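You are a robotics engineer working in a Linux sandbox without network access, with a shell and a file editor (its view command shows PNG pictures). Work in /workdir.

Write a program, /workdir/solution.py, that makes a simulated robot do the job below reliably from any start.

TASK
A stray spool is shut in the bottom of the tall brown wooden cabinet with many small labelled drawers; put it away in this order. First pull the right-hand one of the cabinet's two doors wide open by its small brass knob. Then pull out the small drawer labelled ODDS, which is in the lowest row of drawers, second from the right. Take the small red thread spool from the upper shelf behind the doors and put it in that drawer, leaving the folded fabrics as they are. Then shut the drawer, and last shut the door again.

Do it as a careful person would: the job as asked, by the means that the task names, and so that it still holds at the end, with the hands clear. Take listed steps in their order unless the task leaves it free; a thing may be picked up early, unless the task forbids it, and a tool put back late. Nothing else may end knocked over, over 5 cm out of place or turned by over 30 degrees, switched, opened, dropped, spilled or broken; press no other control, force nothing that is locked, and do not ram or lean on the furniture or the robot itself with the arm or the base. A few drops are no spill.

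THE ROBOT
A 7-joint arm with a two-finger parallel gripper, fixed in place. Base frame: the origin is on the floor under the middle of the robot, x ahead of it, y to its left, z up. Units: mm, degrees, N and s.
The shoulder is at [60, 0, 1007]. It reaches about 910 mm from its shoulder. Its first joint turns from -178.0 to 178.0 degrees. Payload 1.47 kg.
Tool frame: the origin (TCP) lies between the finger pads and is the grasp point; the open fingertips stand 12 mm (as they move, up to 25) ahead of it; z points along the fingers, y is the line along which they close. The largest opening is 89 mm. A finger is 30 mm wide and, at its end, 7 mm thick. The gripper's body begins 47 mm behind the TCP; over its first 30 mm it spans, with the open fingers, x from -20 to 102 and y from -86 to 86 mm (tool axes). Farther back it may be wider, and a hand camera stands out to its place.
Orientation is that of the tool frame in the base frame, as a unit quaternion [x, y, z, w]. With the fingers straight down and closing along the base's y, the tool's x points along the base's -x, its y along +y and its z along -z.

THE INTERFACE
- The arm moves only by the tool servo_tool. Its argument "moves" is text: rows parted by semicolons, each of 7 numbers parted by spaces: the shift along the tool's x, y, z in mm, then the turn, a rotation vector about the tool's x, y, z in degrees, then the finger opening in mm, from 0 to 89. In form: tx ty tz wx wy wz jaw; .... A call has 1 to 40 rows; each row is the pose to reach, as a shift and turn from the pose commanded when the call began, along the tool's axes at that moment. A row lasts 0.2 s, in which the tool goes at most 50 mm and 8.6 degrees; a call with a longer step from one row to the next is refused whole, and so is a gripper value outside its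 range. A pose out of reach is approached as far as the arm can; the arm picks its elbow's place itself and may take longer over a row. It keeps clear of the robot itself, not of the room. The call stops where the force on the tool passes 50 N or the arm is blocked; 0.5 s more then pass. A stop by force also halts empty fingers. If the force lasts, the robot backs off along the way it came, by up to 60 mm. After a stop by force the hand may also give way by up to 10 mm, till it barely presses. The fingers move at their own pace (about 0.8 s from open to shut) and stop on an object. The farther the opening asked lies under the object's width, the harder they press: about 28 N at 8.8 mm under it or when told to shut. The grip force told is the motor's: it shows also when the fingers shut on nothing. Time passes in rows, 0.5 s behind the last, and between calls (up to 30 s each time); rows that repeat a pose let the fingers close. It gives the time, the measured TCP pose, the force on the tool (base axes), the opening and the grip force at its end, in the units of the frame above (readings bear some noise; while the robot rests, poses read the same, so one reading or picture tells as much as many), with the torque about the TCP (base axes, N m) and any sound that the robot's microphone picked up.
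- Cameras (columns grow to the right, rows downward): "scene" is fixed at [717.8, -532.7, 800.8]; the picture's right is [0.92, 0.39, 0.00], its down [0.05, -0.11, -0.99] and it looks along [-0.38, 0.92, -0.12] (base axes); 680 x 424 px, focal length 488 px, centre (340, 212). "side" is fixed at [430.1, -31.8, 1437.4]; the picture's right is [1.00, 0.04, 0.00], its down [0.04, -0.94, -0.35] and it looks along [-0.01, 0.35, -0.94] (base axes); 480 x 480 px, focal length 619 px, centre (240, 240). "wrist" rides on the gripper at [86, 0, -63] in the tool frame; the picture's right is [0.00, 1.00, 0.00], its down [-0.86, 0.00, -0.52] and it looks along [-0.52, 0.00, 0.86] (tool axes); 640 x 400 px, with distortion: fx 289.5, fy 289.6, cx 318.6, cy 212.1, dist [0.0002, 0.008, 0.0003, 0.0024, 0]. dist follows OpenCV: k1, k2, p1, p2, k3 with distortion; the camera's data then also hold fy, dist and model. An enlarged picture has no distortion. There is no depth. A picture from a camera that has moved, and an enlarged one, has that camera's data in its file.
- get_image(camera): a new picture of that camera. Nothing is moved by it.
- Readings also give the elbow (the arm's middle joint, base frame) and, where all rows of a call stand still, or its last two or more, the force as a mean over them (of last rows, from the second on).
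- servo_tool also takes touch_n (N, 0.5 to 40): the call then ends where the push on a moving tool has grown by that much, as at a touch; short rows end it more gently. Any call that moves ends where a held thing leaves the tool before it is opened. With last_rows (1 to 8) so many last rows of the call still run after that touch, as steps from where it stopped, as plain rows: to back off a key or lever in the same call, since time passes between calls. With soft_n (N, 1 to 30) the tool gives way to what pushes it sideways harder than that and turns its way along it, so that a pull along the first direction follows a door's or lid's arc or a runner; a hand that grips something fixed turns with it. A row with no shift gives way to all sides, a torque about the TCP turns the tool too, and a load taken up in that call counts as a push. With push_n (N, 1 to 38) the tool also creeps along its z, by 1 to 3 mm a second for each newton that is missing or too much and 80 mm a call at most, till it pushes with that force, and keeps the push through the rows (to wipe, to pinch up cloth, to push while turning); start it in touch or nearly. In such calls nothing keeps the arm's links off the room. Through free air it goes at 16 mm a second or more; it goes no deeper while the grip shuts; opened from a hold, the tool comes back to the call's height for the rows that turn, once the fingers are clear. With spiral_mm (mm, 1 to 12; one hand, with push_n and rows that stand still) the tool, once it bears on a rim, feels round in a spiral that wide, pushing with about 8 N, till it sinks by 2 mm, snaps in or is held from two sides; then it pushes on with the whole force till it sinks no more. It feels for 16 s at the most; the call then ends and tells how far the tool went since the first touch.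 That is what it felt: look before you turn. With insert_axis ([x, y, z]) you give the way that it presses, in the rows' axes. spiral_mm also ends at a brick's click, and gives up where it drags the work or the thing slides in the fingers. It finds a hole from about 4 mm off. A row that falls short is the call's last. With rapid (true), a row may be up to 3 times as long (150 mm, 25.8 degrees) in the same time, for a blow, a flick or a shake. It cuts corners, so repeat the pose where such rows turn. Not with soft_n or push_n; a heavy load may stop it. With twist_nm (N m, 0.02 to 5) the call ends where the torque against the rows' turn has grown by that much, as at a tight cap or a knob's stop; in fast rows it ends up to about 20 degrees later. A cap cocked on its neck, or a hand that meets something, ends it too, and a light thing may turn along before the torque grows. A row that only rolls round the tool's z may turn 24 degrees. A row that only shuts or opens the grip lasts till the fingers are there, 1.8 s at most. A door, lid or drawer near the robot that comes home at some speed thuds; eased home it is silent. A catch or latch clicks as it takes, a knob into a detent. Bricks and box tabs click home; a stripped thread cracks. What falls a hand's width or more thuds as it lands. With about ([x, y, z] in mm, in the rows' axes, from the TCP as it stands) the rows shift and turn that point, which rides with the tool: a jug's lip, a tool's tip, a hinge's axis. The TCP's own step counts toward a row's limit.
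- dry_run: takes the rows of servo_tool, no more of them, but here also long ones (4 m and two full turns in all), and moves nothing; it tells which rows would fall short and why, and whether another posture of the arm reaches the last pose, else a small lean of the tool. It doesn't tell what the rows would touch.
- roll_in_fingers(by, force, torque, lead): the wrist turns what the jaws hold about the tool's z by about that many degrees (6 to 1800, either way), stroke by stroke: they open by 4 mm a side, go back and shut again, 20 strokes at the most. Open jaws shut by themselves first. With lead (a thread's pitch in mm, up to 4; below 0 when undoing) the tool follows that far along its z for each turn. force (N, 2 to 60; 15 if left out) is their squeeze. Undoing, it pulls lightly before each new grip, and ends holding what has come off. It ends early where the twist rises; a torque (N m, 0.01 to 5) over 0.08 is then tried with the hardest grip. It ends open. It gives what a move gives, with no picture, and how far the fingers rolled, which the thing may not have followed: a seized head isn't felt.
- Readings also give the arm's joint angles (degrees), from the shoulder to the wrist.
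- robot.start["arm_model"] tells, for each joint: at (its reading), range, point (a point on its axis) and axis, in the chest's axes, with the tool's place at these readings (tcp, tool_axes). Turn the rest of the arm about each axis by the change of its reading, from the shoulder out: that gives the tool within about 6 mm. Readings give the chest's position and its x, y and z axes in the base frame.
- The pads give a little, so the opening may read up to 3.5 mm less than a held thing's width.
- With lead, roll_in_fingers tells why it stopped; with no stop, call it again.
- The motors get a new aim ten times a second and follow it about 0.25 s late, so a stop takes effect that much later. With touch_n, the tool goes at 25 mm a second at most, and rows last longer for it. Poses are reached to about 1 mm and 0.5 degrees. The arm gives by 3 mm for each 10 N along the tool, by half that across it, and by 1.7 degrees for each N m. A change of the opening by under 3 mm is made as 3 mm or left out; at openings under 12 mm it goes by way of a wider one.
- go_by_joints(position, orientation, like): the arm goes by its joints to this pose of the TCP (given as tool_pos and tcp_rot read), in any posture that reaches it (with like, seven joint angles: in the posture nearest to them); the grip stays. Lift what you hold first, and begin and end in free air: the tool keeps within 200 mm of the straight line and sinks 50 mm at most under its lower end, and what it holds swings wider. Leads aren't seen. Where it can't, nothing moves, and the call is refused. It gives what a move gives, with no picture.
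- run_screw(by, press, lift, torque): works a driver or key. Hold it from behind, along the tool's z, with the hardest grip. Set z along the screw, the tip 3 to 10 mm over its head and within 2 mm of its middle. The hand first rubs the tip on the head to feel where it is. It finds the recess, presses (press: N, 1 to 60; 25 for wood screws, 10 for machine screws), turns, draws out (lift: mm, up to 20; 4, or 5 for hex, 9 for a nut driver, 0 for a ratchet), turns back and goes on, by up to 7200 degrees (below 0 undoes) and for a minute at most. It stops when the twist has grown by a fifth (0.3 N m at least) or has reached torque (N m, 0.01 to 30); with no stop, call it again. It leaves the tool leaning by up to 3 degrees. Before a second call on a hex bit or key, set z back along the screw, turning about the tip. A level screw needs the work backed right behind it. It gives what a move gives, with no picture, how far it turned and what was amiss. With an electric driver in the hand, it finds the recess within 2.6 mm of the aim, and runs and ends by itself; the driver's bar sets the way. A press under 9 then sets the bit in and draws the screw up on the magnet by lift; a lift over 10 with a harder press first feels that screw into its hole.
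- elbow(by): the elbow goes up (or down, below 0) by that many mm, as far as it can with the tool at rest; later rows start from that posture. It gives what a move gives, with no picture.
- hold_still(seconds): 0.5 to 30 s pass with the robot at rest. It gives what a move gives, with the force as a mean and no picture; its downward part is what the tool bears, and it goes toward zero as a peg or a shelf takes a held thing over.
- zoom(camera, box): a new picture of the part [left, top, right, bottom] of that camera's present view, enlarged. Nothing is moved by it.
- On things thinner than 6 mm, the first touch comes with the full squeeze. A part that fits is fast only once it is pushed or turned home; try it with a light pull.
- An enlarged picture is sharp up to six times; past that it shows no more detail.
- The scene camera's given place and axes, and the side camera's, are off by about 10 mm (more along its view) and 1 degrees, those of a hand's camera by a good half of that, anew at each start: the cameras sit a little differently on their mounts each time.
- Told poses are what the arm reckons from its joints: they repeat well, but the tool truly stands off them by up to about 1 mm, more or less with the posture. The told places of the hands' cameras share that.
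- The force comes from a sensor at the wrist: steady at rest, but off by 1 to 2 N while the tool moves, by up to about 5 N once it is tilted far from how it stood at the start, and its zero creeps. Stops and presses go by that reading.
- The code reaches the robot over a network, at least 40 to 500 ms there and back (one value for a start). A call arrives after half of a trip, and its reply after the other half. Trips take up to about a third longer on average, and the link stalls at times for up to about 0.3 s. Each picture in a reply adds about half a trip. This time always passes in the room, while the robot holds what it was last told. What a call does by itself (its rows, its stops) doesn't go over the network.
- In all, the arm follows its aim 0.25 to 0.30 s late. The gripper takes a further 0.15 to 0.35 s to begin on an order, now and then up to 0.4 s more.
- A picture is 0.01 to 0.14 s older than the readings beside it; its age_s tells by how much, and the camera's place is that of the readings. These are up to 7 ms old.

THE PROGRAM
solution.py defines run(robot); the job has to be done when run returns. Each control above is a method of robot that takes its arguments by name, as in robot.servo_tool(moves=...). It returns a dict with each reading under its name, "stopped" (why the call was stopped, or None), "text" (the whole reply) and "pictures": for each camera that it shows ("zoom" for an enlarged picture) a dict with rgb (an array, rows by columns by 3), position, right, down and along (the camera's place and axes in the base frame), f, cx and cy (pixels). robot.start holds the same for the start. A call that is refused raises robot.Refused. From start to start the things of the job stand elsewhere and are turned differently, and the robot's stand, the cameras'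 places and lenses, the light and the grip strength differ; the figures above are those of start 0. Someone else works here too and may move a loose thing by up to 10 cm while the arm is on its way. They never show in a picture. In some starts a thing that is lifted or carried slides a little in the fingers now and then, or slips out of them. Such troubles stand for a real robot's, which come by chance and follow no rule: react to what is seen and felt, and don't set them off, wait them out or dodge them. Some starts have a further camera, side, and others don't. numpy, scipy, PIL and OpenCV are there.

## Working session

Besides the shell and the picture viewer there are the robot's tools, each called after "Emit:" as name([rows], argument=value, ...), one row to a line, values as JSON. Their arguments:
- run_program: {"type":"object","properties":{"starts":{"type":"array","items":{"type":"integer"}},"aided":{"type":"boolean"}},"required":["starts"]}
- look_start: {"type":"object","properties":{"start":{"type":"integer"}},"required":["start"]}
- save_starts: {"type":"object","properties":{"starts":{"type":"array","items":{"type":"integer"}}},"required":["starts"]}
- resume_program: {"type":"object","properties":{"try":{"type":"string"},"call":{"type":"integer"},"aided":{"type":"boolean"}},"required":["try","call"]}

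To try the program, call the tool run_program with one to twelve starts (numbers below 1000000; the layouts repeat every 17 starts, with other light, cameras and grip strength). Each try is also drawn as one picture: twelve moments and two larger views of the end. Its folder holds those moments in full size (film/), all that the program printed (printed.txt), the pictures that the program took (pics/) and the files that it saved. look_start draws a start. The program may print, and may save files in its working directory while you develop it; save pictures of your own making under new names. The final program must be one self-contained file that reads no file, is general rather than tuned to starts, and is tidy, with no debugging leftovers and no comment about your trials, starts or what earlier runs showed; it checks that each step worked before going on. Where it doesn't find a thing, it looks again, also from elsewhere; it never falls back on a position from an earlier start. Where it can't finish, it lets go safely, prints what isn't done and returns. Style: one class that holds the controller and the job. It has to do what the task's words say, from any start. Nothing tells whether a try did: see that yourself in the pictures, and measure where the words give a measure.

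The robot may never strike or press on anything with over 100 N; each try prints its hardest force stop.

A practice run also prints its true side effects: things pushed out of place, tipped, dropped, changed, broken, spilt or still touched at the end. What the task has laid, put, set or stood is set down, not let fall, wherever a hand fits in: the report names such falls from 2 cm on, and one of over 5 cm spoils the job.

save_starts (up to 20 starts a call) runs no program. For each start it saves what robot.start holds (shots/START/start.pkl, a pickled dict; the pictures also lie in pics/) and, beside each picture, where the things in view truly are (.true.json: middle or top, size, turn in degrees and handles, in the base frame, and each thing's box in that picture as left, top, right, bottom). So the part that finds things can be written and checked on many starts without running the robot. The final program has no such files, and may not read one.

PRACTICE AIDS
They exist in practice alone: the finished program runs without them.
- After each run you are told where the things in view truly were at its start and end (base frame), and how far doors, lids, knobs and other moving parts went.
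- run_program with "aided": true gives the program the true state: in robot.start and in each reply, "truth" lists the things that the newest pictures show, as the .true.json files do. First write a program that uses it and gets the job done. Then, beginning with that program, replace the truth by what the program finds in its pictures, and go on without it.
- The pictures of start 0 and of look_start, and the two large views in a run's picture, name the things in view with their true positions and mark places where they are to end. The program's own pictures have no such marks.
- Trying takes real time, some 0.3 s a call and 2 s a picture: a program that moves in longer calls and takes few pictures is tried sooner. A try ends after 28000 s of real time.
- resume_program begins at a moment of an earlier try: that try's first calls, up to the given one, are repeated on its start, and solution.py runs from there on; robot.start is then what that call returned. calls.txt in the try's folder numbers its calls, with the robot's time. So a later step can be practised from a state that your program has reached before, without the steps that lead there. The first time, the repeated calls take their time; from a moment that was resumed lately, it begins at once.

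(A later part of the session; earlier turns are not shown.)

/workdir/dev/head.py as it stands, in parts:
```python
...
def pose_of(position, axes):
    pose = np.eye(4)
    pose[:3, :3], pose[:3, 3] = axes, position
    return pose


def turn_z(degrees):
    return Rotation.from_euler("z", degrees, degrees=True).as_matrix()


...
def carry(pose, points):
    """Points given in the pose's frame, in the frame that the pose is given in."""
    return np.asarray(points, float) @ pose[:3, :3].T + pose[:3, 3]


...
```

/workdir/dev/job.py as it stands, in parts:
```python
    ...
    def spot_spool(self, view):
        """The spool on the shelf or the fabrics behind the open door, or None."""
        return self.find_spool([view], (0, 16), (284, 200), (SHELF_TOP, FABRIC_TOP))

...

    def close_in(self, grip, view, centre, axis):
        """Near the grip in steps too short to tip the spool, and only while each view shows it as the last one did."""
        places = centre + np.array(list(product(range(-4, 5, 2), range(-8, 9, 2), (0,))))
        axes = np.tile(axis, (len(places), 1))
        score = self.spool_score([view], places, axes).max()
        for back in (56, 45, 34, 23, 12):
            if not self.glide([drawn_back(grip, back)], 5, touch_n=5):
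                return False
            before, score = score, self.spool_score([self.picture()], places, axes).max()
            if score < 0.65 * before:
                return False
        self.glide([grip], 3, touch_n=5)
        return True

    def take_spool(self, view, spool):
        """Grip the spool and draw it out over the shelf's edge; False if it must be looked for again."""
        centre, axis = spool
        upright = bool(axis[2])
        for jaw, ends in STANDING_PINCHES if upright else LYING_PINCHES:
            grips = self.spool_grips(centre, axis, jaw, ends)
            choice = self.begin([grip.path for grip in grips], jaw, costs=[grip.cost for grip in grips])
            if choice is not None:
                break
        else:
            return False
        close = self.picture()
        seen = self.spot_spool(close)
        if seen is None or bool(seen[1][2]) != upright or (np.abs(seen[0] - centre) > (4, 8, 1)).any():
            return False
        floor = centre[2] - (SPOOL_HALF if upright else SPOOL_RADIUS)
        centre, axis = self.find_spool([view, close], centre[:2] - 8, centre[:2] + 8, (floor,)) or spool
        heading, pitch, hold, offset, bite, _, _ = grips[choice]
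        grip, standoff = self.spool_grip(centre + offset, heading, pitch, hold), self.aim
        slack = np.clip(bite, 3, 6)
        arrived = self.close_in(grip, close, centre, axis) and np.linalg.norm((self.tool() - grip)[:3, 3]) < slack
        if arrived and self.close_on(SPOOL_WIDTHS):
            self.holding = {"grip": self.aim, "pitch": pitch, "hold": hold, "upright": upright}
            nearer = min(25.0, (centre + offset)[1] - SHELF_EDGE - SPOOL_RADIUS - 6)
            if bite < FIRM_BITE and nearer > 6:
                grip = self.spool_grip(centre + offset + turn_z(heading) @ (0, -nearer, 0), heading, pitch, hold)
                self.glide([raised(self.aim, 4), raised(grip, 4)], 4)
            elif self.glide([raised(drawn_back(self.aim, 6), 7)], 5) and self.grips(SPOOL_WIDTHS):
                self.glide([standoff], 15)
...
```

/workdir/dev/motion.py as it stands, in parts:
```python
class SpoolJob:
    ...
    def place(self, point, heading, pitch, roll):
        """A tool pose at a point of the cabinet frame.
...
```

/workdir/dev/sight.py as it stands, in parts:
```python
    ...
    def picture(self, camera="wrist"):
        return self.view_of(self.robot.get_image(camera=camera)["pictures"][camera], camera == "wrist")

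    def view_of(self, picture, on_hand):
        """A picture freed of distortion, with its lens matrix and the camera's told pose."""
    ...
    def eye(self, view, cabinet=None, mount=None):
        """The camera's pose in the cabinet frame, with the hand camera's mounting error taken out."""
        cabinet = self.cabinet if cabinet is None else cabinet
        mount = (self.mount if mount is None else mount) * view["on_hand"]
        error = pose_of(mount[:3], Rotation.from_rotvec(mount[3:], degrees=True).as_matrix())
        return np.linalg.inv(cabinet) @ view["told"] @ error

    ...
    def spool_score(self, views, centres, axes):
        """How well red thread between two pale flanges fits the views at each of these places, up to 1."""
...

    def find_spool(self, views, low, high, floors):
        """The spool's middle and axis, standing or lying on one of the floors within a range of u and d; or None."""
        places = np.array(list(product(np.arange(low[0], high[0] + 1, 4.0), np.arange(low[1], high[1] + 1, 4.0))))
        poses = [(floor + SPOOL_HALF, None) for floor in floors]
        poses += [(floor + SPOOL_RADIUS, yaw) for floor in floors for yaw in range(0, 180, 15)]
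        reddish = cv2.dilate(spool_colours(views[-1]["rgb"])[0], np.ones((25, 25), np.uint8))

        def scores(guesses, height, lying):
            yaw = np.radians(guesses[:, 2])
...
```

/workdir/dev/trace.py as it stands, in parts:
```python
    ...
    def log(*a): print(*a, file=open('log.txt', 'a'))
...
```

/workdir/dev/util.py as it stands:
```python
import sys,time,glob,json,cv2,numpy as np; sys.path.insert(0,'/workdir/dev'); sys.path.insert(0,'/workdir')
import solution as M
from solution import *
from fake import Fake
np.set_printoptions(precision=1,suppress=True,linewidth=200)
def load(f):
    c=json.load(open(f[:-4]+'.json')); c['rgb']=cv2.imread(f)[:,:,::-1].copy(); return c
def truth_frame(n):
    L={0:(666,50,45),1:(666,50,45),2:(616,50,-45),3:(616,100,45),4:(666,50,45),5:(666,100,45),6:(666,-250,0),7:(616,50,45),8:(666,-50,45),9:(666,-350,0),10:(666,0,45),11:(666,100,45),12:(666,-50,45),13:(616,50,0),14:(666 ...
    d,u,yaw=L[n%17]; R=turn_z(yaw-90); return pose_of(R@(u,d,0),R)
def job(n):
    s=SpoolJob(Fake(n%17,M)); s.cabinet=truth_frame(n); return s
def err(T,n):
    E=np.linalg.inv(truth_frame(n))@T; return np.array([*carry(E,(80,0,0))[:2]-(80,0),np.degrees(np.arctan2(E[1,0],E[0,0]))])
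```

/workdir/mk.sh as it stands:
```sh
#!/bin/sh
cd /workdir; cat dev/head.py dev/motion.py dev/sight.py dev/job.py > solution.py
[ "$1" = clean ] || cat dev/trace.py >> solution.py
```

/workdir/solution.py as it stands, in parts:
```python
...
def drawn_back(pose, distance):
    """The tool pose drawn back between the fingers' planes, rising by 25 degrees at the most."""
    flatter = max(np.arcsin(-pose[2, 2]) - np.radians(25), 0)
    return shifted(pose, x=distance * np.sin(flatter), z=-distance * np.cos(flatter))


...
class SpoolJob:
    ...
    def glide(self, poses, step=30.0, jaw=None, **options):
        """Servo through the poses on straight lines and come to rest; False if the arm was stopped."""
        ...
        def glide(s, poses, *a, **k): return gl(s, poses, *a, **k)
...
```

Emit:
run_program(starts=[7,12,16])

```text
start 7: the program ran to its end; ended at 331 s after 213 calls; force stops 0; side effects: none; picture: runs/032_start7/film.png
truly, at the start (base frame, mm): button cabinet right door middle [583.0, 300.0, 381.0], turned to 0.0 degrees (shut 0.0, open 100.0); odds drawer middle [611.0, 371.0, 728.0], slid to 0.0 (shut 0.0, open 144.0); cream large button drawer middle [696.0, 286.0, 983.0], slid to 0.0 (shut 0.0, open 144.0); snaps drawer middle [696.0, 286.0, 898.0], slid to 0.0 (shut 0.0, open 144.0); teal large button drawer middle [696.0, 286.0, 1068.0], slid to 0.0 (shut 0.0, open 144.0); tabs drawer middle [696.0, 286.0, 813.0], slid to 0.0 (shut 0.0, open 144.0); beige large button drawer middle [611.0, 371.0, 983.0], slid to 0.0 (shut 0.0, open 144.0); thimbles drawer middle [611.0, 371.0, 898.0], slid to 0.0 (shut 0.0, open 144.0); red large button drawer middle [696.0, 286.0, 1153.0], slid to 0.0 (shut 0.0,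 open 144.0); green large button drawer middle [611.0, 371.0, 1068.0], slid to 0.0 (shut 0.0, open 144.0); tapes drawer middle [611.0, 371.0, 813.0], slid to 0.0 (shut 0.0, open 144.0)
truly, at the end (base frame, mm): button cabinet right door middle [583.0, 300.0, 381.0], turned to 0.0 degrees (shut 0.0, open 100.0); odds drawer middle [611.0, 371.0, 728.0], slid to 0.1 (shut 0.0, open 144.0); chalk drawer middle [526.0, 456.0, 813.0], slid to 0.0 (shut 0.0, open 144.0); black large button drawer middle [526.0, 456.0, 898.0], slid to 0.0 (shut 0.0, open 144.0); tapes drawer middle [611.0, 371.0, 813.0], slid to 0.0 (shut 0.0, open 144.0); thimbles drawer middle [611.0, 371.0, 898.0], slid to 0.0 (shut 0.0, open 144.0); spares drawer middle [526.0, 456.0, 728.0], slid to 0.0 (shut 0.0, open 144.0); brown large button drawer middle [526.0, 456.0, 983.0], slid to 0.0 (shut 0.0, open 144.0); blanks drawer middle [441.0, 541.0, 813.0], slid to 0.0 (shut 0.0, open 144.0); grey large button drawer middle [441.0, 541.0, 898.0], slid to 0.0 (shut 0.0, open 144.0); beige large button drawer middle [611.0, 371.0, 983.0], slid to 0.0 (shut 0.0, open 144.0); spools drawer middle [441.0, 541.0, 728.0], slid to 0.0 (shut 0.0, open 144.0); purple large button drawer middle [441.0, 541.0, 983.0], slid to 0.0 (shut 0.0, open 144.0); yellow large button drawer middle [526.0, 456.0, 1068.0], slid to 0.0 (shut 0.0, open 144.0); tabs drawer middle [696.0, 286.0, 813.0], slid to 0.0 (shut 0.0, open 144.0); snaps drawer middle [696.0, 286.0, 898.0], slid to 0.0 (shut 0.0, open 144.0)
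truly, parts that move: button cabinet right door turns from 0 (shut) to 100 (open) degrees: 0 at the start, 0 to 95.8 on the way, 0 at the end; odds drawer slides from 0 (shut) to 144 (open) mm: 0 at the start, 0 to 138.9 on the way, 0.1 at the end; cream large button drawer slides from 0 (shut) to 144 (open) mm: 0 at the start, 0 to 0 on the way, 0 at the end; snaps drawer slides from 0 (shut) to 144 (open) mm: 0 at the start, 0 to 0 on the way, 0 at the end; teal large button drawer slides from 0 (shut) to 144 (open) mm: 0 at the start, 0 to 0 on the way, 0 at the end; tabs drawer slides from 0 (shut) to 144 (open) mm: 0 at the start, 0 to 0 on the way, 0 at the end; beige large button drawer slides from 0 (shut) to 144 (open) mm: 0 at the start, 0 to 0 on the way, 0 at the end; thimbles drawer slides from 0 (shut) to 144 (open) mm: 0 at the start, 0 to 0 on the way, 0 at the end
The spool is in the drawer ODDS; the drawer and the door are shut.

start 12: the program ran to its end; ended at 312 s after 215 calls; force stops 0; side effects: none; picture: runs/032_start12/film.png
truly, at the start (base frame, mm): button cabinet right door middle [547.0, 406.0, 381.0], turned to 0.0 degrees (shut 0.0, open 100.0); odds drawer middle [576.0, 477.0, 728.0], slid to 0.0 (shut 0.0, open 144.0); grey large button drawer middle [406.0, 647.0, 898.0], slid to 0.0 (shut 0.0, open 144.0); purple large button drawer middle [406.0, 647.0, 983.0], slid to 0.0 (shut 0.0, open 144.0); white large button drawer middle [321.0, 731.0, 898.0], slid to 0.0 (shut 0.0, open 144.0); blanks drawer middle [406.0, 647.0, 813.0], slid to 0.0 (shut 0.0, open 144.0); black large button drawer middle [491.0, 562.0, 898.0], slid to 0.0 (shut 0.0, open 144.0); brown large button drawer middle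 [491.0, 562.0, 983.0], slid to 0.0 (shut 0.0, open 144.0); bobbins drawer middle [321.0, 731.0, 813.0], slid to 0.0 (shut 0.0, open 144.0); chalk drawer middle [491.0, 562.0, 813.0], slid to 0.0 (shut 0.0, open 144.0); yellow large button drawer middle [491.0, 562.0, 1068.0], slid to 0.0 (shut 0.0, open 144.0); spools drawer middle [406.0, 647.0, 728.0], slid to 0.0 (shut 0.0, open 144.0); floss drawer middle [321.0, 731.0, 728.0], slid to 0.0 (shut 0.0, open 144.0); spares drawer middle [491.0, 562.0, 728.0], slid to 0.0 (shut 0.0, open 144.0); thimbles drawer middle [576.0, 477.0, 898.0], slid to 0.0 (shut 0.0, open 144.0); beige large button drawer middle [576.0, 477.0, 983.0], slid to 0.0 (shut 0.0, open 144.0)
truly, at the end (base frame, mm): button cabinet right door middle [547.0, 406.0, 381.0], turned to 0.0 degrees (shut 0.0, open 100.0); odds drawer middle [576.0, 477.0, 728.0], slid to 0.0 (shut 0.0, open 144.0); chalk drawer middle [491.0, 562.0, 813.0], slid to 0.0 (shut 0.0, open 144.0); black large button drawer middle [491.0, 562.0, 898.0], slid to 0.0 (shut 0.0, open 144.0); tapes drawer middle [576.0, 477.0, 813.0], slid to 0.0 (shut 0.0, open 144.0); thimbles drawer middle [576.0, 477.0, 898.0], slid to 0.0 (shut 0.0, open 144.0); spares drawer middle [491.0, 562.0, 728.0], slid to 0.0 (shut 0.0, open 144.0); brown large button drawer middle [491.0, 562.0, 983.0], slid to 0.0 (shut 0.0, open 144.0); blanks drawer middle [406.0, 647.0, 813.0], slid to 0.0 (shut 0.0, open 144.0); grey large button drawer middle [406.0, 647.0, 898.0], slid to 0.0 (shut 0.0, open 144.0); beige large button drawer middle [576.0, 477.0, 983.0], slid to 0.0 (shut 0.0, open 144.0); spools drawer middle [406.0, 647.0, 728.0], slid to 0.0 (shut 0.0, open 144.0); purple large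 button drawer middle [406.0, 647.0, 983.0], slid to 0.0 (shut 0.0, open 144.0); yellow large button drawer middle [491.0, 562.0, 1068.0], slid to 0.0 (shut 0.0, open 144.0); tabs drawer middle [660.0, 392.0, 813.0], slid to 0.0 (shut 0.0, open 144.0); snaps drawer middle [660.0, 392.0, 898.0], slid to 0.0 (shut 0.0, open 144.0)
truly, parts that move: button cabinet right door turns from 0 (shut) to 100 (open) degrees: 0 at the start, 0 to 95.8 on the way, 0 at the end; odds drawer slides from 0 (shut) to 144 (open) mm: 0 at the start, 0 to 138.7 on the way, 0 at the end; grey large button drawer slides from 0 (shut) to 144 (open) mm: 0 at the start, 0 to 0 on the way, 0 at the end; purple large button drawer slides from 0 (shut) to 144 (open) mm: 0 at the start, 0 to 0 on the way, 0 at the end; white large button drawer slides from 0 (shut) to 144 (open) mm: 0 at the start, 0 to 0 on the way, 0 at the end; blanks drawer slides from 0 (shut) to 144 (open) mm: 0 at the start, 0 to 0 on the way, 0 at the end; black large button drawer slides from 0 (shut) to 144 (open) mm: 0 at the start, 0 to 0 on the way, 0 at the end; brown large button drawer slides from 0 (shut) to 144 (open) mm: 0 at the start, 0 to 0 on the way, 0 at the end
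The spool is in the drawer ODDS; the drawer and the door are shut.

start 16: the program ran to its end; ended at 307 s after 224 calls; force stops 0; side effects: none; picture: runs/032_start16/film.png
truly, at the start (base frame, mm): button cabinet right door middle [618.0, 335.0, 381.0], turned to 0.0 degrees (shut 0.0, open 100.0); odds drawer middle [646.0, 406.0, 728.0], slid to 0.0 (shut 0.0, open 144.0); white large button drawer middle [392.0, 661.0, 898.0], slid to 0.0 (shut 0.0, open 144.0); bobbins drawer middle [392.0, 661.0, 813.0], slid to 0.0 (shut 0.0, open 144.0); grey large button drawer middle [476.0, 576.0, 898.0], slid to 0.0 (shut 0.0, open 144.0); blue large button drawer middle [392.0, 661.0, 983.0], slid to 0.0 (shut 0.0, open 144.0); blanks drawer middle [476.0, 576.0, 813.0], slid to 0.0 (shut 0.0, open 144.0); purple large button drawer middle [476.0, 576.0, 983.0], slid to 0.0 (shut 0.0, open 144.0)
truly, at the end (base frame, mm): button cabinet right door middle [618.0, 335.0, 381.0], turned to -0.0 degrees (shut 0.0, open 100.0); odds drawer middle [646.0, 406.0, 728.0], slid to 0.0 (shut 0.0, open 144.0); chalk drawer middle [561.0, 491.0, 813.0], slid to 0.0 (shut 0.0, open 144.0); black large button drawer middle [561.0, 491.0, 898.0], slid to 0.0 (shut 0.0, open 144.0); tapes drawer middle [646.0, 406.0, 813.0], slid to 0.0 (shut 0.0, open 144.0); thimbles drawer middle [646.0, 406.0, 898.0], slid to 0.0 (shut 0.0, open 144.0); spares drawer middle [561.0, 491.0, 728.0], slid to 0.0 (shut 0.0, open 144.0); brown large button drawer middle [561.0, 491.0, 983.0], slid to 0.0 (shut 0.0, open 144.0); blanks drawer middle [476.0, 576.0, 813.0], slid to 0.0 (shut 0.0, open 144.0); grey large button drawer middle [476.0, 576.0,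 898.0], slid to 0.0 (shut 0.0, open 144.0); beige large button drawer middle [646.0, 406.0, 983.0], slid to 0.0 (shut 0.0, open 144.0); spools drawer middle [476.0, 576.0, 728.0], slid to 0.0 (shut 0.0, open 144.0); purple large button drawer middle [476.0, 576.0, 983.0], slid to 0.0 (shut 0.0, open 144.0); yellow large button drawer middle [561.0, 491.0, 1068.0], slid to 0.0 (shut 0.0, open 144.0); tabs drawer middle [731.0, 321.0, 813.0], slid to 0.0 (shut 0.0, open 144.0); snaps drawer middle [731.0, 321.0, 898.0], slid to 0.0 (shut 0.0, open 144.0)
truly, parts that move: button cabinet right door turns from 0 (shut) to 100 (open) degrees: 0 at the start, 0 to 95.7 on the way, -0 at the end; odds drawer slides from 0 (shut) to 144 (open) mm: 0 at the start, 0 to 137.8 on the way, 0 at the end; white large button drawer slides from 0 (shut) to 144 (open) mm: 0 at the start, 0 to 0 on the way, 0 at the end; bobbins drawer slides from 0 (shut) to 144 (open) mm: 0 at the start, 0 to 0 on the way, 0 at the end; grey large button drawer slides from 0 (shut) to 144 (open) mm: 0 at the start, 0 to 0 on the way, 0 at the end; blue large button drawer slides from 0 (shut) to 144 (open) mm: 0 at the start, 0 to 0 on the way, 0 at the end; blanks drawer slides from 0 (shut) to 144 (open) mm: 0 at the start, 0 to 0 on the way, 0 at the end; purple large button drawer slides from 0 (shut) to 144 (open) mm: 0 at the start, 0 to 0 on the way, 0 at the end
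The spool is in the drawer ODDS; the drawer and the door are shut.
```

```bash
cd /workdir; for n in 7 12 16; do echo == $n; grep -v "joints OFF" runs/032_start$n/log.txt | sed -n '/DIAG lay/,/spool_in_drawer/p' | sed -n '/find_spool/,$p' | grep -E "DIAG|find_spool|take_spool|set_spool|in_drawer|stopped|heard|w ([0-9]|[0-3][0-9]|4[0-5])\.|carry|begin" | cut -c1-160 | head -32; done; ./mk.sh clean
```

```text
== 7
 155.9 find_spool [174.4  46.  395. ] [-0.8  0.6  0. ] score 0.81
 155.9 begin None pos [ 134.7 -125.3  564.9] h0 p45 F [-0.1 -0.6  0. ] w 50.5 q [22, 55, -1, 124, 156, 43, 2] gap 26   fk 0.9
 155.9 begin None pos [ 134.7 -125.3  564.9] h0 p45 F [-0.1 -0.6  0. ] w 50.5 q [22, 55, -1, 124, 156, 43, 2] gap 26   fk 0.9
 175.4 begin 48 pos [129.7 -17.2 443.9] h-35 p50 F [ 0.4 -0.3  0.5] w 66.5 q [61, 99, -24, 87, 21, -30, -141] gap 20   fk 0.6
 175.4 find_spool [175.6  47.6 395. ] [-0.8  0.6  0. ] score 0.85
 175.4 find_spool [174.8  46.4 395. ] [-0.8  0.6  0. ] score 0.82
 190.2 glide pos [168.1  38.8 411.8] h-34 p50 F [-0.1 -0.4  0.5] w 44.1 q [53, 112, -31, 59, 20, -17, -139] gap 13  
 191.8 glide pos [165.3  34.9 421.2] h-34 p50 F [-0.3 -0.6  0. ] w 44.1 q [54, 109, -29, 64, 18, -19, -140] gap 10  
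 193.8 glide pos [129.4 -17.5 443.7] h-35 p50 F [ 0.3 -0.   0. ] w 44.1 q [60, 98, -22, 86, 22, -30, -144] gap 21  
 193.8 take_spool -> True
 193.8 carry_up -> None
 217.8 begin 1 pos [120.2 -76.9 857.3] h-0 p62 F [ 0.2 -0.4  0. ] w 44.1 q [52, 24, -38, 114, -124, -32, -70] gap 41   fk 0.6
 219.8 glide pos [119.7 -77.  786.4] h0 p62 F [-0.  -0.4  0.2] w 44.1 q [36, 28, -22, 121, -106, -23, -94] gap 32  
 226.9 glide pos [120.1 -76.8 742.7] h0 p62 F [ 0.1 -0.6  0.9] w 44.1 q [31, 32, -16, 128, -76, -21, -126] gap -0 stopped in row 32: the force on the tool chang
 232.1 set_spool_down -> None
 245.3 begin 0 pos [  89.3 -110.1  880.2] h-30 p75 F [ 0.1 -0.   0.3] w 50.9 q [51, 0, -17, 138, -10, 29, -152] gap 55   fk 0.2
 245.3 spool_in_drawer -> True
== 12
 167.5 find_spool [112.6  38.6 395. ] [-1.   0.2  0. ] score 0.84
 167.5 begin None pos [ 135.2 -124.8  565.4] h-0 p45 F [-0.4 -2.7  0.2] w 50.4 q [-12, 96, 46, 123, 5, -60, 107] gap 25   fk 0.7
 167.5 begin None pos [ 135.2 -124.8  565.4] h-0 p45 F [-0.4 -2.7  0.2] w 50.4 q [-12, 96, 46, 123, 5, -60, 107] gap 25   fk 0.7
 175.1 begin 84 pos [119.7 -38.7 444. ] h5 p50 F [-0.4 -2.8  0.3] w 66.3 q [26, 97, 16, 84, -6, -37, 154] gap 40   fk 0.8
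 175.1 find_spool [110.4  41.  395. ] [ 1. -0. -0.] score 0.81
 175.1 find_spool [111.   39.2 395. ] [-1.   0.1  0. ] score 0.79
 193.2 take_spool -> True
 193.2 carry_up -> None
 211.1 begin 2 pos [119.8 -92.1 856.5] h0 p62 F [-0.2 -1.3 -0.3] w 49.2 q [66, 11, -21, 137, 30, 6, 152] gap 57   fk 0.5
 220.0 glide pos [120.4 -91.1 750. ] h-1 p62 F [ 0.1 -0.9  1.1] w 49.2 q [31, 30, 19, 132, 50, -13, 129] gap 4 stopped in row 28: the force on the tool changed 
 224.8 set_spool_down -> None
 236.4 begin 9 pos [  89.8 -110.4  880.5] h-30 p65 F [ 0.2 -1.5 -0.3] w 50.0 q [34, 26, 29, 103, 134, -44, 75] gap 62   fk 1.0
 236.4 spool_in_drawer -> True
== 16
 159.0 find_spool [139.   35.6 395. ] [-0.8  0.6  0. ] score 0.86
 165.6 begin 3 pos [171.3 -50.6 440.6] h15 p30 F [-0.1  0.3  0. ] w 54.5 q [19, 92, -2, 74, 132, 52, 13] gap 31   fk 0.8
 165.6 find_spool [129.   57.6 395. ] [-0.9  0.5  0. ] score 0.73
 165.6 take_spool -> False
 172.2 begin 0 pos [ 135.5 -124.7  564.8] h0 p45 F [0.1 0.4 0.4] w 50.5 q [37, 58, -10, 116, 156, 42, 15] gap 27   fk 0.8
 172.2 find_spool [138.6  36.4 395. ] [-0.8  0.6  0. ] score 0.88
 179.4 begin 3 pos [171.3 -49.3 439.7] h15 p30 F [0.1 0.  0.2] w 54.5 q [10, 94, 9, 72, 123, 44, 8] gap 31   fk 0.9
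 179.4 find_spool [ 75.4 168.2 395. ] [0.9 0.3 0. ] score 0.74
 179.4 take_spool -> False
 186.2 begin 0 pos [ 135.1 -124.8  565.1] h0 p45 F [-0.2  0.1  0.6] w 49.5 q [28, 57, -3, 115, 156, 38, 8] gap 26   fk 0.2
 186.2 find_spool [138.8  36.  395. ] [-0.8  0.6  0. ] score 0.87
 201.2 begin 15 pos [170.  -45.1 445. ] h15 p56 F [-0.1 -0.   0.1] w 53.5 q [-3, 98, 36, 79, 21, -11, 87] gap 12   fk 0.4
 201.2 find_spool [139.  34. 395.] [-0.8  0.6  0. ] score 0.77
 201.2 find_spool [138.4  35.4 395. ] [-0.8  0.6  0. ] score 0.81
 214.4 glide pos [152.5  21.2 416.5] h15 p55 F [-0.6  0.8  3.7] w 37.2 q [16, 108, 30, 48, 24, 2, 96] gap 11  
 216.4 glide pos [153.3  14.1 423.4] h15 p56 F [-0.1  0.2  0. ] w 34.0 q [13, 105, 30, 54, 25, 0, 95] gap 13  
 218.2 glide pos [169.6 -45.3 445.2] h15 p56 F [-0.1  0.4 -0.1] w 34.0 q [-3, 98, 37, 79, 22, -11, 85] gap 10  
 218.2 take_spool -> True
   carry via [[200.0, -260.0, 540.0], [200.0, -260.0, 840.0], [120.0, -91.0, 858.0]] predicted [-19.  68.  88. 101.  97. -66.  40.] gap 9
 225.8 glide pos [119.6 -93.3 857.4] h-0 p67 F [-0.   0.1  0. ] w 13.2 q [-19, 67, 87, 102, 97, -65, 41] gap 50 stopped in row 28: the held thing left the tool;
 225.8 carry_up -> None
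 226.9 joints w 0.0 [119.7 -90.5 857.4] from [-19.0, 67.0, 87.0, 102.0, 97.0, -65.0, 41.0] like [-19.0, 67.0, 87.0, 101.0, 98.0, -65.0, 40.0] got [-18.0, 64.0, 
 226.9 begin None pos [119.7 -90.5 857.4] h-0 p67 F [-0.4 -0.1  0.2] w 0.0 q [-18, 64, 85, 101, 100, -62, 39] gap 46   fk 0.8
 229.4 glide pos [120.3 -90.7 857.3] h-0 p67 F [ 0.1  0.2 -0.1] w 40.5 q [-18, 64, 85, 101, 100, -62, 39] gap 47  
 229.4 set_spool_down -> None
 234.2 begin 0 pos [  90.1 -109.3  880. ] h-29 p75 F [-0.1  0.2  0.1] w 49.5 q [-6, 56, 77, 94, 109, -71, 69] gap 27   fk 0.6
 234.2 spool_in_drawer -> True
```

```bash
cd /workdir && cat > dev/t_like.py <<'EOF'
exec(open('/workdir/dev/util.py').read())
import re
rows=[]
for d in sorted(glob.glob('runs/019_*')+glob.glob('runs/029_*')+glob.glob('runs/03[0-2]_*')):
    n=int(d.split('start')[1]); L=open(d+'/log.txt').read().split('\n')
    fit=[l for l in L if 'fit_cabinet' in l][-1]
    s=job(n); s.mount=np.array(re.search(r'mount \[(.*?)\]',fit)[1].split(),float); x,y,a=eval(fit.split('cab ')[1]); s.cabinet=pose_of((x,y,0),turn_z(a))
    F=sorted(glob.glob(d+'/pics/*_wrist.png')); V=[s.view_of(load(f),True) for f in F]
    ref=s.place((135,-125,565),0,45,180); cam=carry(ref,(86,0,-63))
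    for i,v in enumerate(V[:-1]):
        if np.linalg.norm(v['told'][:3,3]-cam)<12 and s.eye(V[i+1])[2,3]<480:
            sp=s.spot_spool(v)
            if sp is None: continue
            c,ax=sp; close=V[i+1]; floor=380
            j=s.find_spool([v,close],c[:2]-8,c[:2]+8,(floor,)) or sp
            def like(view,c,ax):
                P=c+np.array(list(product(range(-4,5,2),range(-8,9,2),(0,)))); return s.spool_score([view],P,np.tile(ax,(len(P),1))).max()
            b=like(v,*j)
            out=[like(close,*j)/b]+[like(close,j[0]+(du,dd,0),j[1])/b for du,dd in ((10,0),(-10,0),(15,0),(-15,0),(30,0),(-30,0),(0,20),(0,-20),(0,35),(0,-35))]
            print(d[5:].ljust(13),'up ' if ax[2] else 'lie','up ' if j[1][2] else 'lie',c[:2],j[0][:2],'%.2f |'%b,' '.join('%.2f'%o for o in out),flush=True)
EOF
OMP_NUM_THREADS=1 python dev/t_like.py
```

```text
019_start100  up  up  [147.   56.4] [146.   56.4] 0.85 | 1.00 0.75 0.81 0.54 0.55 0.28 0.28 0.63 0.62 0.55 0.33
019_start101  up  up  [124.6  43.4] [125.   42.4] 0.91 | 1.00 0.70 0.69 0.55 0.55 0.23 0.27 0.66 0.66 0.53 0.38
019_start102  up  up  [114.   60.4] [113.6  60.4] 0.88 | 1.05 0.80 0.73 0.66 0.56 0.37 0.25 0.67 0.73 0.51 0.57
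019_start103  up  up  [146.6  60.4] [146.2  60. ] 0.85 | 1.04 0.79 0.74 0.61 0.53 0.33 0.21 0.68 0.71 0.58 0.40
019_start104  up  up  [111.6  49. ] [111.6  49. ] 0.86 | 0.24 0.25 0.27 0.21 0.22 0.20 0.11 0.26 0.29 0.26 0.28
019_start104  up  up  [20.6 59.4] [20. 59.] 0.85 | 0.94 0.72 0.84 0.51 0.59 0.13 0.20 0.50 0.55 0.08 0.24
019_start104  up  up  [31.4 42. ] [31.  41.4] 0.89 | 0.89 0.81 0.72 0.64 0.62 0.37 0.39 0.50 0.62 0.38 0.35
019_start105  up  up  [111.   43.4] [110.6  43.4] 0.86 | 1.07 0.76 0.74 0.61 0.58 0.23 0.15 0.70 0.76 0.58 0.56
019_start106  up  up  [135.4  41.6] [135.   41.4] 0.85 | 1.09 0.66 0.76 0.56 0.58 0.16 0.26 0.65 0.63 0.58 0.27
019_start107  up  up  [149.4  60.4] [148.8  60.4] 0.86 | 1.05 0.79 0.77 0.60 0.67 0.25 0.29 0.92 0.90 0.77 0.76
019_start107  up  up  [148.   39.4] [148.   39.4] 0.89 | 1.01 0.75 0.78 0.60 0.65 0.25 0.28 0.85 0.87 0.63 0.60
019_start108  up  up  [129.  43.] [128.4  41.6] 0.85 | 1.09 0.73 0.75 0.54 0.57 0.22 0.25 0.67 0.72 0.57 0.43
019_start109  up  up  [131.   41.2] [130.4  41.2] 0.87 | 1.03 0.71 0.74 0.62 0.53 0.33 0.24 0.65 0.72 0.43 0.52
019_start110  up  up  [129.6  73.6] [129.2  73. ] 0.88 | 0.95 0.69 0.76 0.56 0.58 0.30 0.39 0.52 0.63 0.36 0.33
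019_start111  up  up  [130.4  41. ] [130.  41.] 0.84 | 0.97 0.82 0.76 0.69 0.66 0.36 0.34 0.83 0.91 0.66 0.77
029_start216  up  up  [129.4  41.4] [129.4  41.4] 0.91 | 1.01 0.72 0.70 0.53 0.55 0.25 0.27 0.63 0.60 0.56 0.32
029_start217  up  up  [113.6  59.6] [114.   59.6] 0.88 | 1.08 0.74 0.77 0.57 0.63 0.23 0.31 0.81 0.77 0.59 0.60
029_start218  up  up  [142.  59.] [141.4  59.4] 0.86 | 1.06 0.70 0.77 0.62 0.56 0.30 0.23 0.65 0.66 0.57 0.45
029_start219  up  up  [146.4  54.6] [146.4  54.2] 0.89 | 0.96 0.73 0.69 0.52 0.50 0.18 0.23 0.55 0.60 0.50 0.33
029_start220  up  up  [123.6  43. ] [124.  43.] 0.89 | 1.05 0.69 0.73 0.56 0.60 0.32 0.32 0.65 0.69 0.57 0.35
029_start221  up  up  [116.4  60.4] [115.4  60. ] 0.86 | 1.06 0.72 0.76 0.67 0.54 0.39 0.24 0.65 0.68 0.52 0.49
029_start226  up  up  [147.4  62. ] [146.8  62. ] 0.87 | 1.07 0.78 0.76 0.63 0.66 0.30 0.29 0.91 0.92 0.70 0.76
029_start226  up  up  [145.   39.4] [144.6  39.4] 0.90 | 0.93 0.71 0.72 0.57 0.60 0.29 0.31 0.80 0.80 0.61 0.59
029_start229  up  up  [128.6  70.6] [128.6  70. ] 0.89 | 0.91 0.79 0.63 0.61 0.51 0.33 0.34 0.53 0.72 0.29 0.37
029_start230  up  up  [130.   39.4] [130.4  39.4] 0.87 | 0.93 0.85 0.73 0.68 0.65 0.33 0.32 0.79 0.84 0.62 0.64
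030_start1    up  up  [146.   61.6] [145.4  61.6] 0.84 | 1.05 0.67 0.72 0.52 0.55 0.19 0.23 0.65 0.62 0.58 0.26
030_start1    up  up  [142.6  37.6] [142.2  37.2] 0.88 | 1.02 0.70 0.69 0.50 0.52 0.18 0.16 0.60 0.61 0.54 0.30
030_start5    up  up  [148.  60.] [149.8  59. ] 0.84 | 1.08 0.87 0.95 0.72 0.69 0.37 0.31 0.81 0.88 0.37 0.39
030_start5    up  up  [141.   41.6] [141.   41.6] 0.90 | 1.00 0.73 0.67 0.57 0.53 0.27 0.21 0.69 0.68 0.59 0.40
030_start9    up  up  [130.   41.4] [130.   41.4] 0.88 | 0.93 0.82 0.58 0.70 0.53 0.28 0.17 0.73 0.88 0.58 0.71
031_start13   up  up  [112.6  60. ] [112.2  60. ] 0.88 | 1.04 0.72 0.75 0.70 0.60 0.39 0.31 0.87 0.89 0.44 0.54
031_start13   lie lie [117.   61.4] [116.  61.] 0.80 | 0.84 0.29 0.28 0.12 0.10 0.13 0.08 0.74 0.72 0.55 0.54
031_start2    up  up  [112.4  48. ] [112.4  48. ] 0.88 | 0.17 0.21 0.20 0.17 0.17 0.18 0.18 0.23 0.21 0.31 0.20
031_start2    up  up  [55. 84.] [55.  83.6] 0.89 | 0.87 0.73 0.70 0.53 0.64 0.18 0.44 0.67 0.75 0.48 0.43
031_start2    lie lie [141.4  59. ] [141.8  58.6] 0.81 | 0.98 0.52 0.50 0.20 -0.01 0.00 0.06 0.80 0.80 0.26 0.30
031_start7    up  up  [129.   42.6] [129.   42.6] 0.87 | 1.02 0.72 0.77 0.66 0.58 0.34 0.29 0.93 0.86 0.61 0.55
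031_start7    lie lie [170.   40.6] [170.  41.] 0.82 | 0.87 0.38 0.50 0.19 0.29 0.19 0.14 0.55 0.60 0.44 0.37
032_start12   up  up  [129.   43.4] [128.6  43. ] 0.91 | 1.02 0.66 0.70 0.60 0.58 0.24 0.18 0.87 0.86 0.63 0.61
032_start12   lie lie [112.6  39. ] [111.   39.4] 0.79 | 1.01 0.48 0.26 0.39 0.06 0.10 0.03 0.79 0.68 0.69 0.43
032_start16   up  up  [123.6  42. ] [123.6  41.6] 0.92 | 0.96 0.68 0.65 0.55 0.56 0.20 0.20 0.80 0.74 0.47 0.37
032_start16   lie lie [139.   35.6] [139.   35.6] 0.86 | 0.80 0.47 0.59 0.32 0.36 0.18 0.42 0.72 0.69 0.42 0.23
032_start16   lie lie [139.   36.4] [138.8  35.6] 0.87 | 0.82 0.48 0.59 0.32 0.34 0.17 0.43 0.68 0.70 0.40 0.23
032_start16   lie lie [139.  36.] [138.6  35.4] 0.86 | 0.88 0.44 0.40 0.30 0.18 0.20 0.29 0.54 0.55 0.40 0.29
032_start7    up  up  [129.6  43.6] [129.2  43.2] 0.87 | 1.03 0.72 0.75 0.64 0.58 0.33 0.29 0.93 0.87 0.59 0.56
032_start7    lie lie [174.4  46.2] [174.8  46.6] 0.80 | 1.04 0.94 0.86 0.44 0.34 -0.12 0.20 0.31 0.52 0.24 -0.05
```

```bash
cd /workdir && python - <<'EOF'
p='dev/sight.py'; s=open(p).read()
old='''    def find_spool(self, views, low, high, floors):'''
new='''    def likeness(self, view, spool):
        """The best score in the view for a spool at or close by this place."""
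        centre, axis = spool
        places = centre + np.array(list(product(range(-4, 5, 2), range(-8, 9, 2), (0,))))
        return self.spool_score([view], places, np.tile(axis, (len(places), 1))).max()

'''+old
assert old in s; s=s.replace(old,new); open(p,'w').write(s)

p='dev/job.py'; s=open(p).read()
old=s[s.index("    def close_in("):s.index("    def take_spool(")]
new='''    def close_in(self, grip, view, spool):
        """Near the grip in steps too short to tip the spool, and only while each view shows it as the last one did."""
        score = self.likeness(view, spool)
        for back in (56, 45, 34, 23, 12):
            if not self.glide([drawn_back(grip, back)], 5, touch_n=5):
                return False
            before, score = score, self.likeness(self.picture(), spool)
            if score < 0.65 * before:
                return False
        self.glide([grip], 3, touch_n=5)
        return True

'''
s=s.replace(old,new)
old="if seen is None or bool(seen[1][2]) != upright or (np.abs(seen[0] - centre) > (4, 8, 1)).any():"
new="if seen is None or self.likeness(close, seen) > self.likeness(close, spool) + 0.1:"
assert old in s; s=s.replace(old,new)
old="self.close_in(grip, close, centre, axis)"
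assert old in s; s=s.replace(old,"self.close_in(grip, close, (centre, axis))")
open(p,'w').write(s)

p='dev/t_like.py'; s=open(p).read()
s=s[:s.index("            def like(")]+'''            seen=s.spot_spool(close); top=s.likeness(close,seen) if seen else 9
            out=[top-s.likeness(close,(c+(du,dd,0),ax)) for du,dd in ((0,0),(8,0),(-8,0),(15,0),(-15,0),(0,20),(0,-20),(0,35),(0,-35))]
            print(d[5:].ljust(13),'up ' if ax[2] else 'lie',' '.join('%.2f'%o for o in out),flush=True)
'''
open('dev/t_like2.py','w').write(s)
EOF
./mk.sh clean; awk 'length>120' solution.py; OMP_NUM_THREADS=1 python dev/t_like2.py
```

```text
019_start100  up  0.02 0.20 0.11 0.41 0.37 0.35 0.33 0.39 0.56
019_start101  up  0.04 0.24 0.22 0.40 0.44 0.30 0.30 0.42 0.53
019_start102  up  0.01 0.18 0.20 0.35 0.43 0.33 0.31 0.48 0.43
019_start103  up  0.02 0.19 0.17 0.37 0.44 0.32 0.29 0.40 0.53
019_start104  up  0.72 0.71 0.70 0.75 0.74 0.71 0.68 0.71 0.69
019_start104  up  0.01 0.15 0.05 0.40 0.31 0.41 0.33 0.75 0.61
019_start104  up  0.02 0.04 0.11 0.24 0.23 0.34 0.21 0.45 0.46
019_start105  up  0.02 0.19 0.24 0.40 0.41 0.30 0.27 0.43 0.44
019_start106  up  0.02 0.31 0.24 0.45 0.44 0.36 0.38 0.44 0.70
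019_start107  up  0.03 0.19 0.13 0.40 0.31 0.08 0.12 0.24 0.25
019_start107  up  0.02 0.17 0.16 0.38 0.33 0.16 0.14 0.35 0.38
019_start108  up  0.05 0.25 0.25 0.49 0.45 0.36 0.30 0.46 0.54
019_start109  up  0.01 0.18 0.15 0.36 0.43 0.32 0.27 0.52 0.44
019_start110  up  0.01 0.18 0.14 0.35 0.33 0.41 0.26 0.56 0.52
019_start111  up  0.00 0.04 0.13 0.24 0.27 0.11 0.04 0.26 0.17
029_start216  up  0.01 0.23 0.25 0.45 0.43 0.36 0.39 0.42 0.64
029_start217  up  0.03 0.19 0.24 0.46 0.41 0.25 0.31 0.46 0.42
029_start218  up  0.04 0.20 0.20 0.39 0.42 0.34 0.36 0.43 0.54
029_start219  up  0.01 0.19 0.18 0.41 0.43 0.39 0.33 0.43 0.57
029_start220  up  0.02 0.26 0.21 0.44 0.41 0.36 0.34 0.43 0.63
029_start221  up  0.03 0.23 0.19 0.38 0.45 0.38 0.32 0.48 0.49
029_start226  up  0.03 0.18 0.15 0.37 0.32 0.09 0.14 0.30 0.24
029_start226  up  -0.01 0.16 0.13 0.33 0.28 0.09 0.12 0.28 0.30
029_start229  up  0.01 0.06 0.22 0.28 0.38 0.37 0.17 0.57 0.49
029_start230  up  0.01 0.04 0.19 0.25 0.28 0.15 0.12 0.27 0.34
030_start1    up  0.04 0.28 0.26 0.47 0.43 0.35 0.38 0.43 0.68
030_start1    up  0.02 0.28 0.19 0.47 0.43 0.37 0.33 0.44 0.64
030_start5    up  0.01 0.05 0.14 0.28 0.38 0.27 0.12 0.66 0.55
030_start5    up  0.02 0.20 0.25 0.40 0.44 0.30 0.30 0.39 0.56
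030_start9    up  0.01 0.01 0.24 0.21 0.36 0.18 0.05 0.31 0.19
031_start13   up  0.04 0.19 0.18 0.32 0.39 0.15 0.19 0.54 0.46
031_start13   lie 0.03 0.43 0.12 0.56 0.58 0.11 0.10 0.26 0.29
031_start2    up  0.69 0.66 0.67 0.69 0.69 0.64 0.66 0.57 0.67
031_start2    up  0.00 0.05 0.05 0.31 0.20 0.20 0.11 0.35 0.38
031_start2    lie 0.02 0.11 0.21 0.63 0.79 0.16 0.15 0.58 0.43
031_start7    up  0.00 0.19 0.19 0.32 0.39 0.08 0.14 0.36 0.42
031_start7    lie 0.03 0.25 0.21 0.55 0.48 0.27 0.23 0.37 0.42
032_start12   up  0.01 0.22 0.24 0.40 0.40 0.12 0.15 0.37 0.39
032_start12   lie 0.11 0.44 0.23 0.58 0.78 0.22 0.30 0.32 0.51
032_start16   up  0.02 0.24 0.22 0.39 0.38 0.17 0.21 0.47 0.55
032_start16   lie 0.05 0.18 0.09 0.46 0.42 0.12 0.15 0.37 0.54
032_start16   lie 0.03 0.23 0.06 0.48 0.44 0.26 0.16 0.41 0.54
032_start16   lie -0.00 0.34 0.21 0.53 0.60 0.30 0.29 0.43 0.50
032_start7    up  0.01 0.19 0.17 0.33 0.39 0.11 0.14 0.38 0.42
032_start7    lie 0.05 0.05 0.19 0.50 0.56 0.56 0.46 0.65 0.89
```

```bash
cd /workdir && sed -i 's/self.likeness(close, spool) + 0.1:/self.likeness(close, spool) + 0.14:/' dev/job.py && ./mk.sh clean && grep -n "0.14" solution.py && grep -c "_trace\|_diag\|log.txt\|open(" solution.py; python -c "import solution" && md5sum solution.py && cp solution.py dev/clean_033.py && wc -l solution.py
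```

```text
906:        if seen is None or self.likeness(close, seen) > self.likeness(close, spool) + 0.14:
0
3a601ddc0c5a049331c8422f3f3e3403  solution.py
1044 solution.py
```

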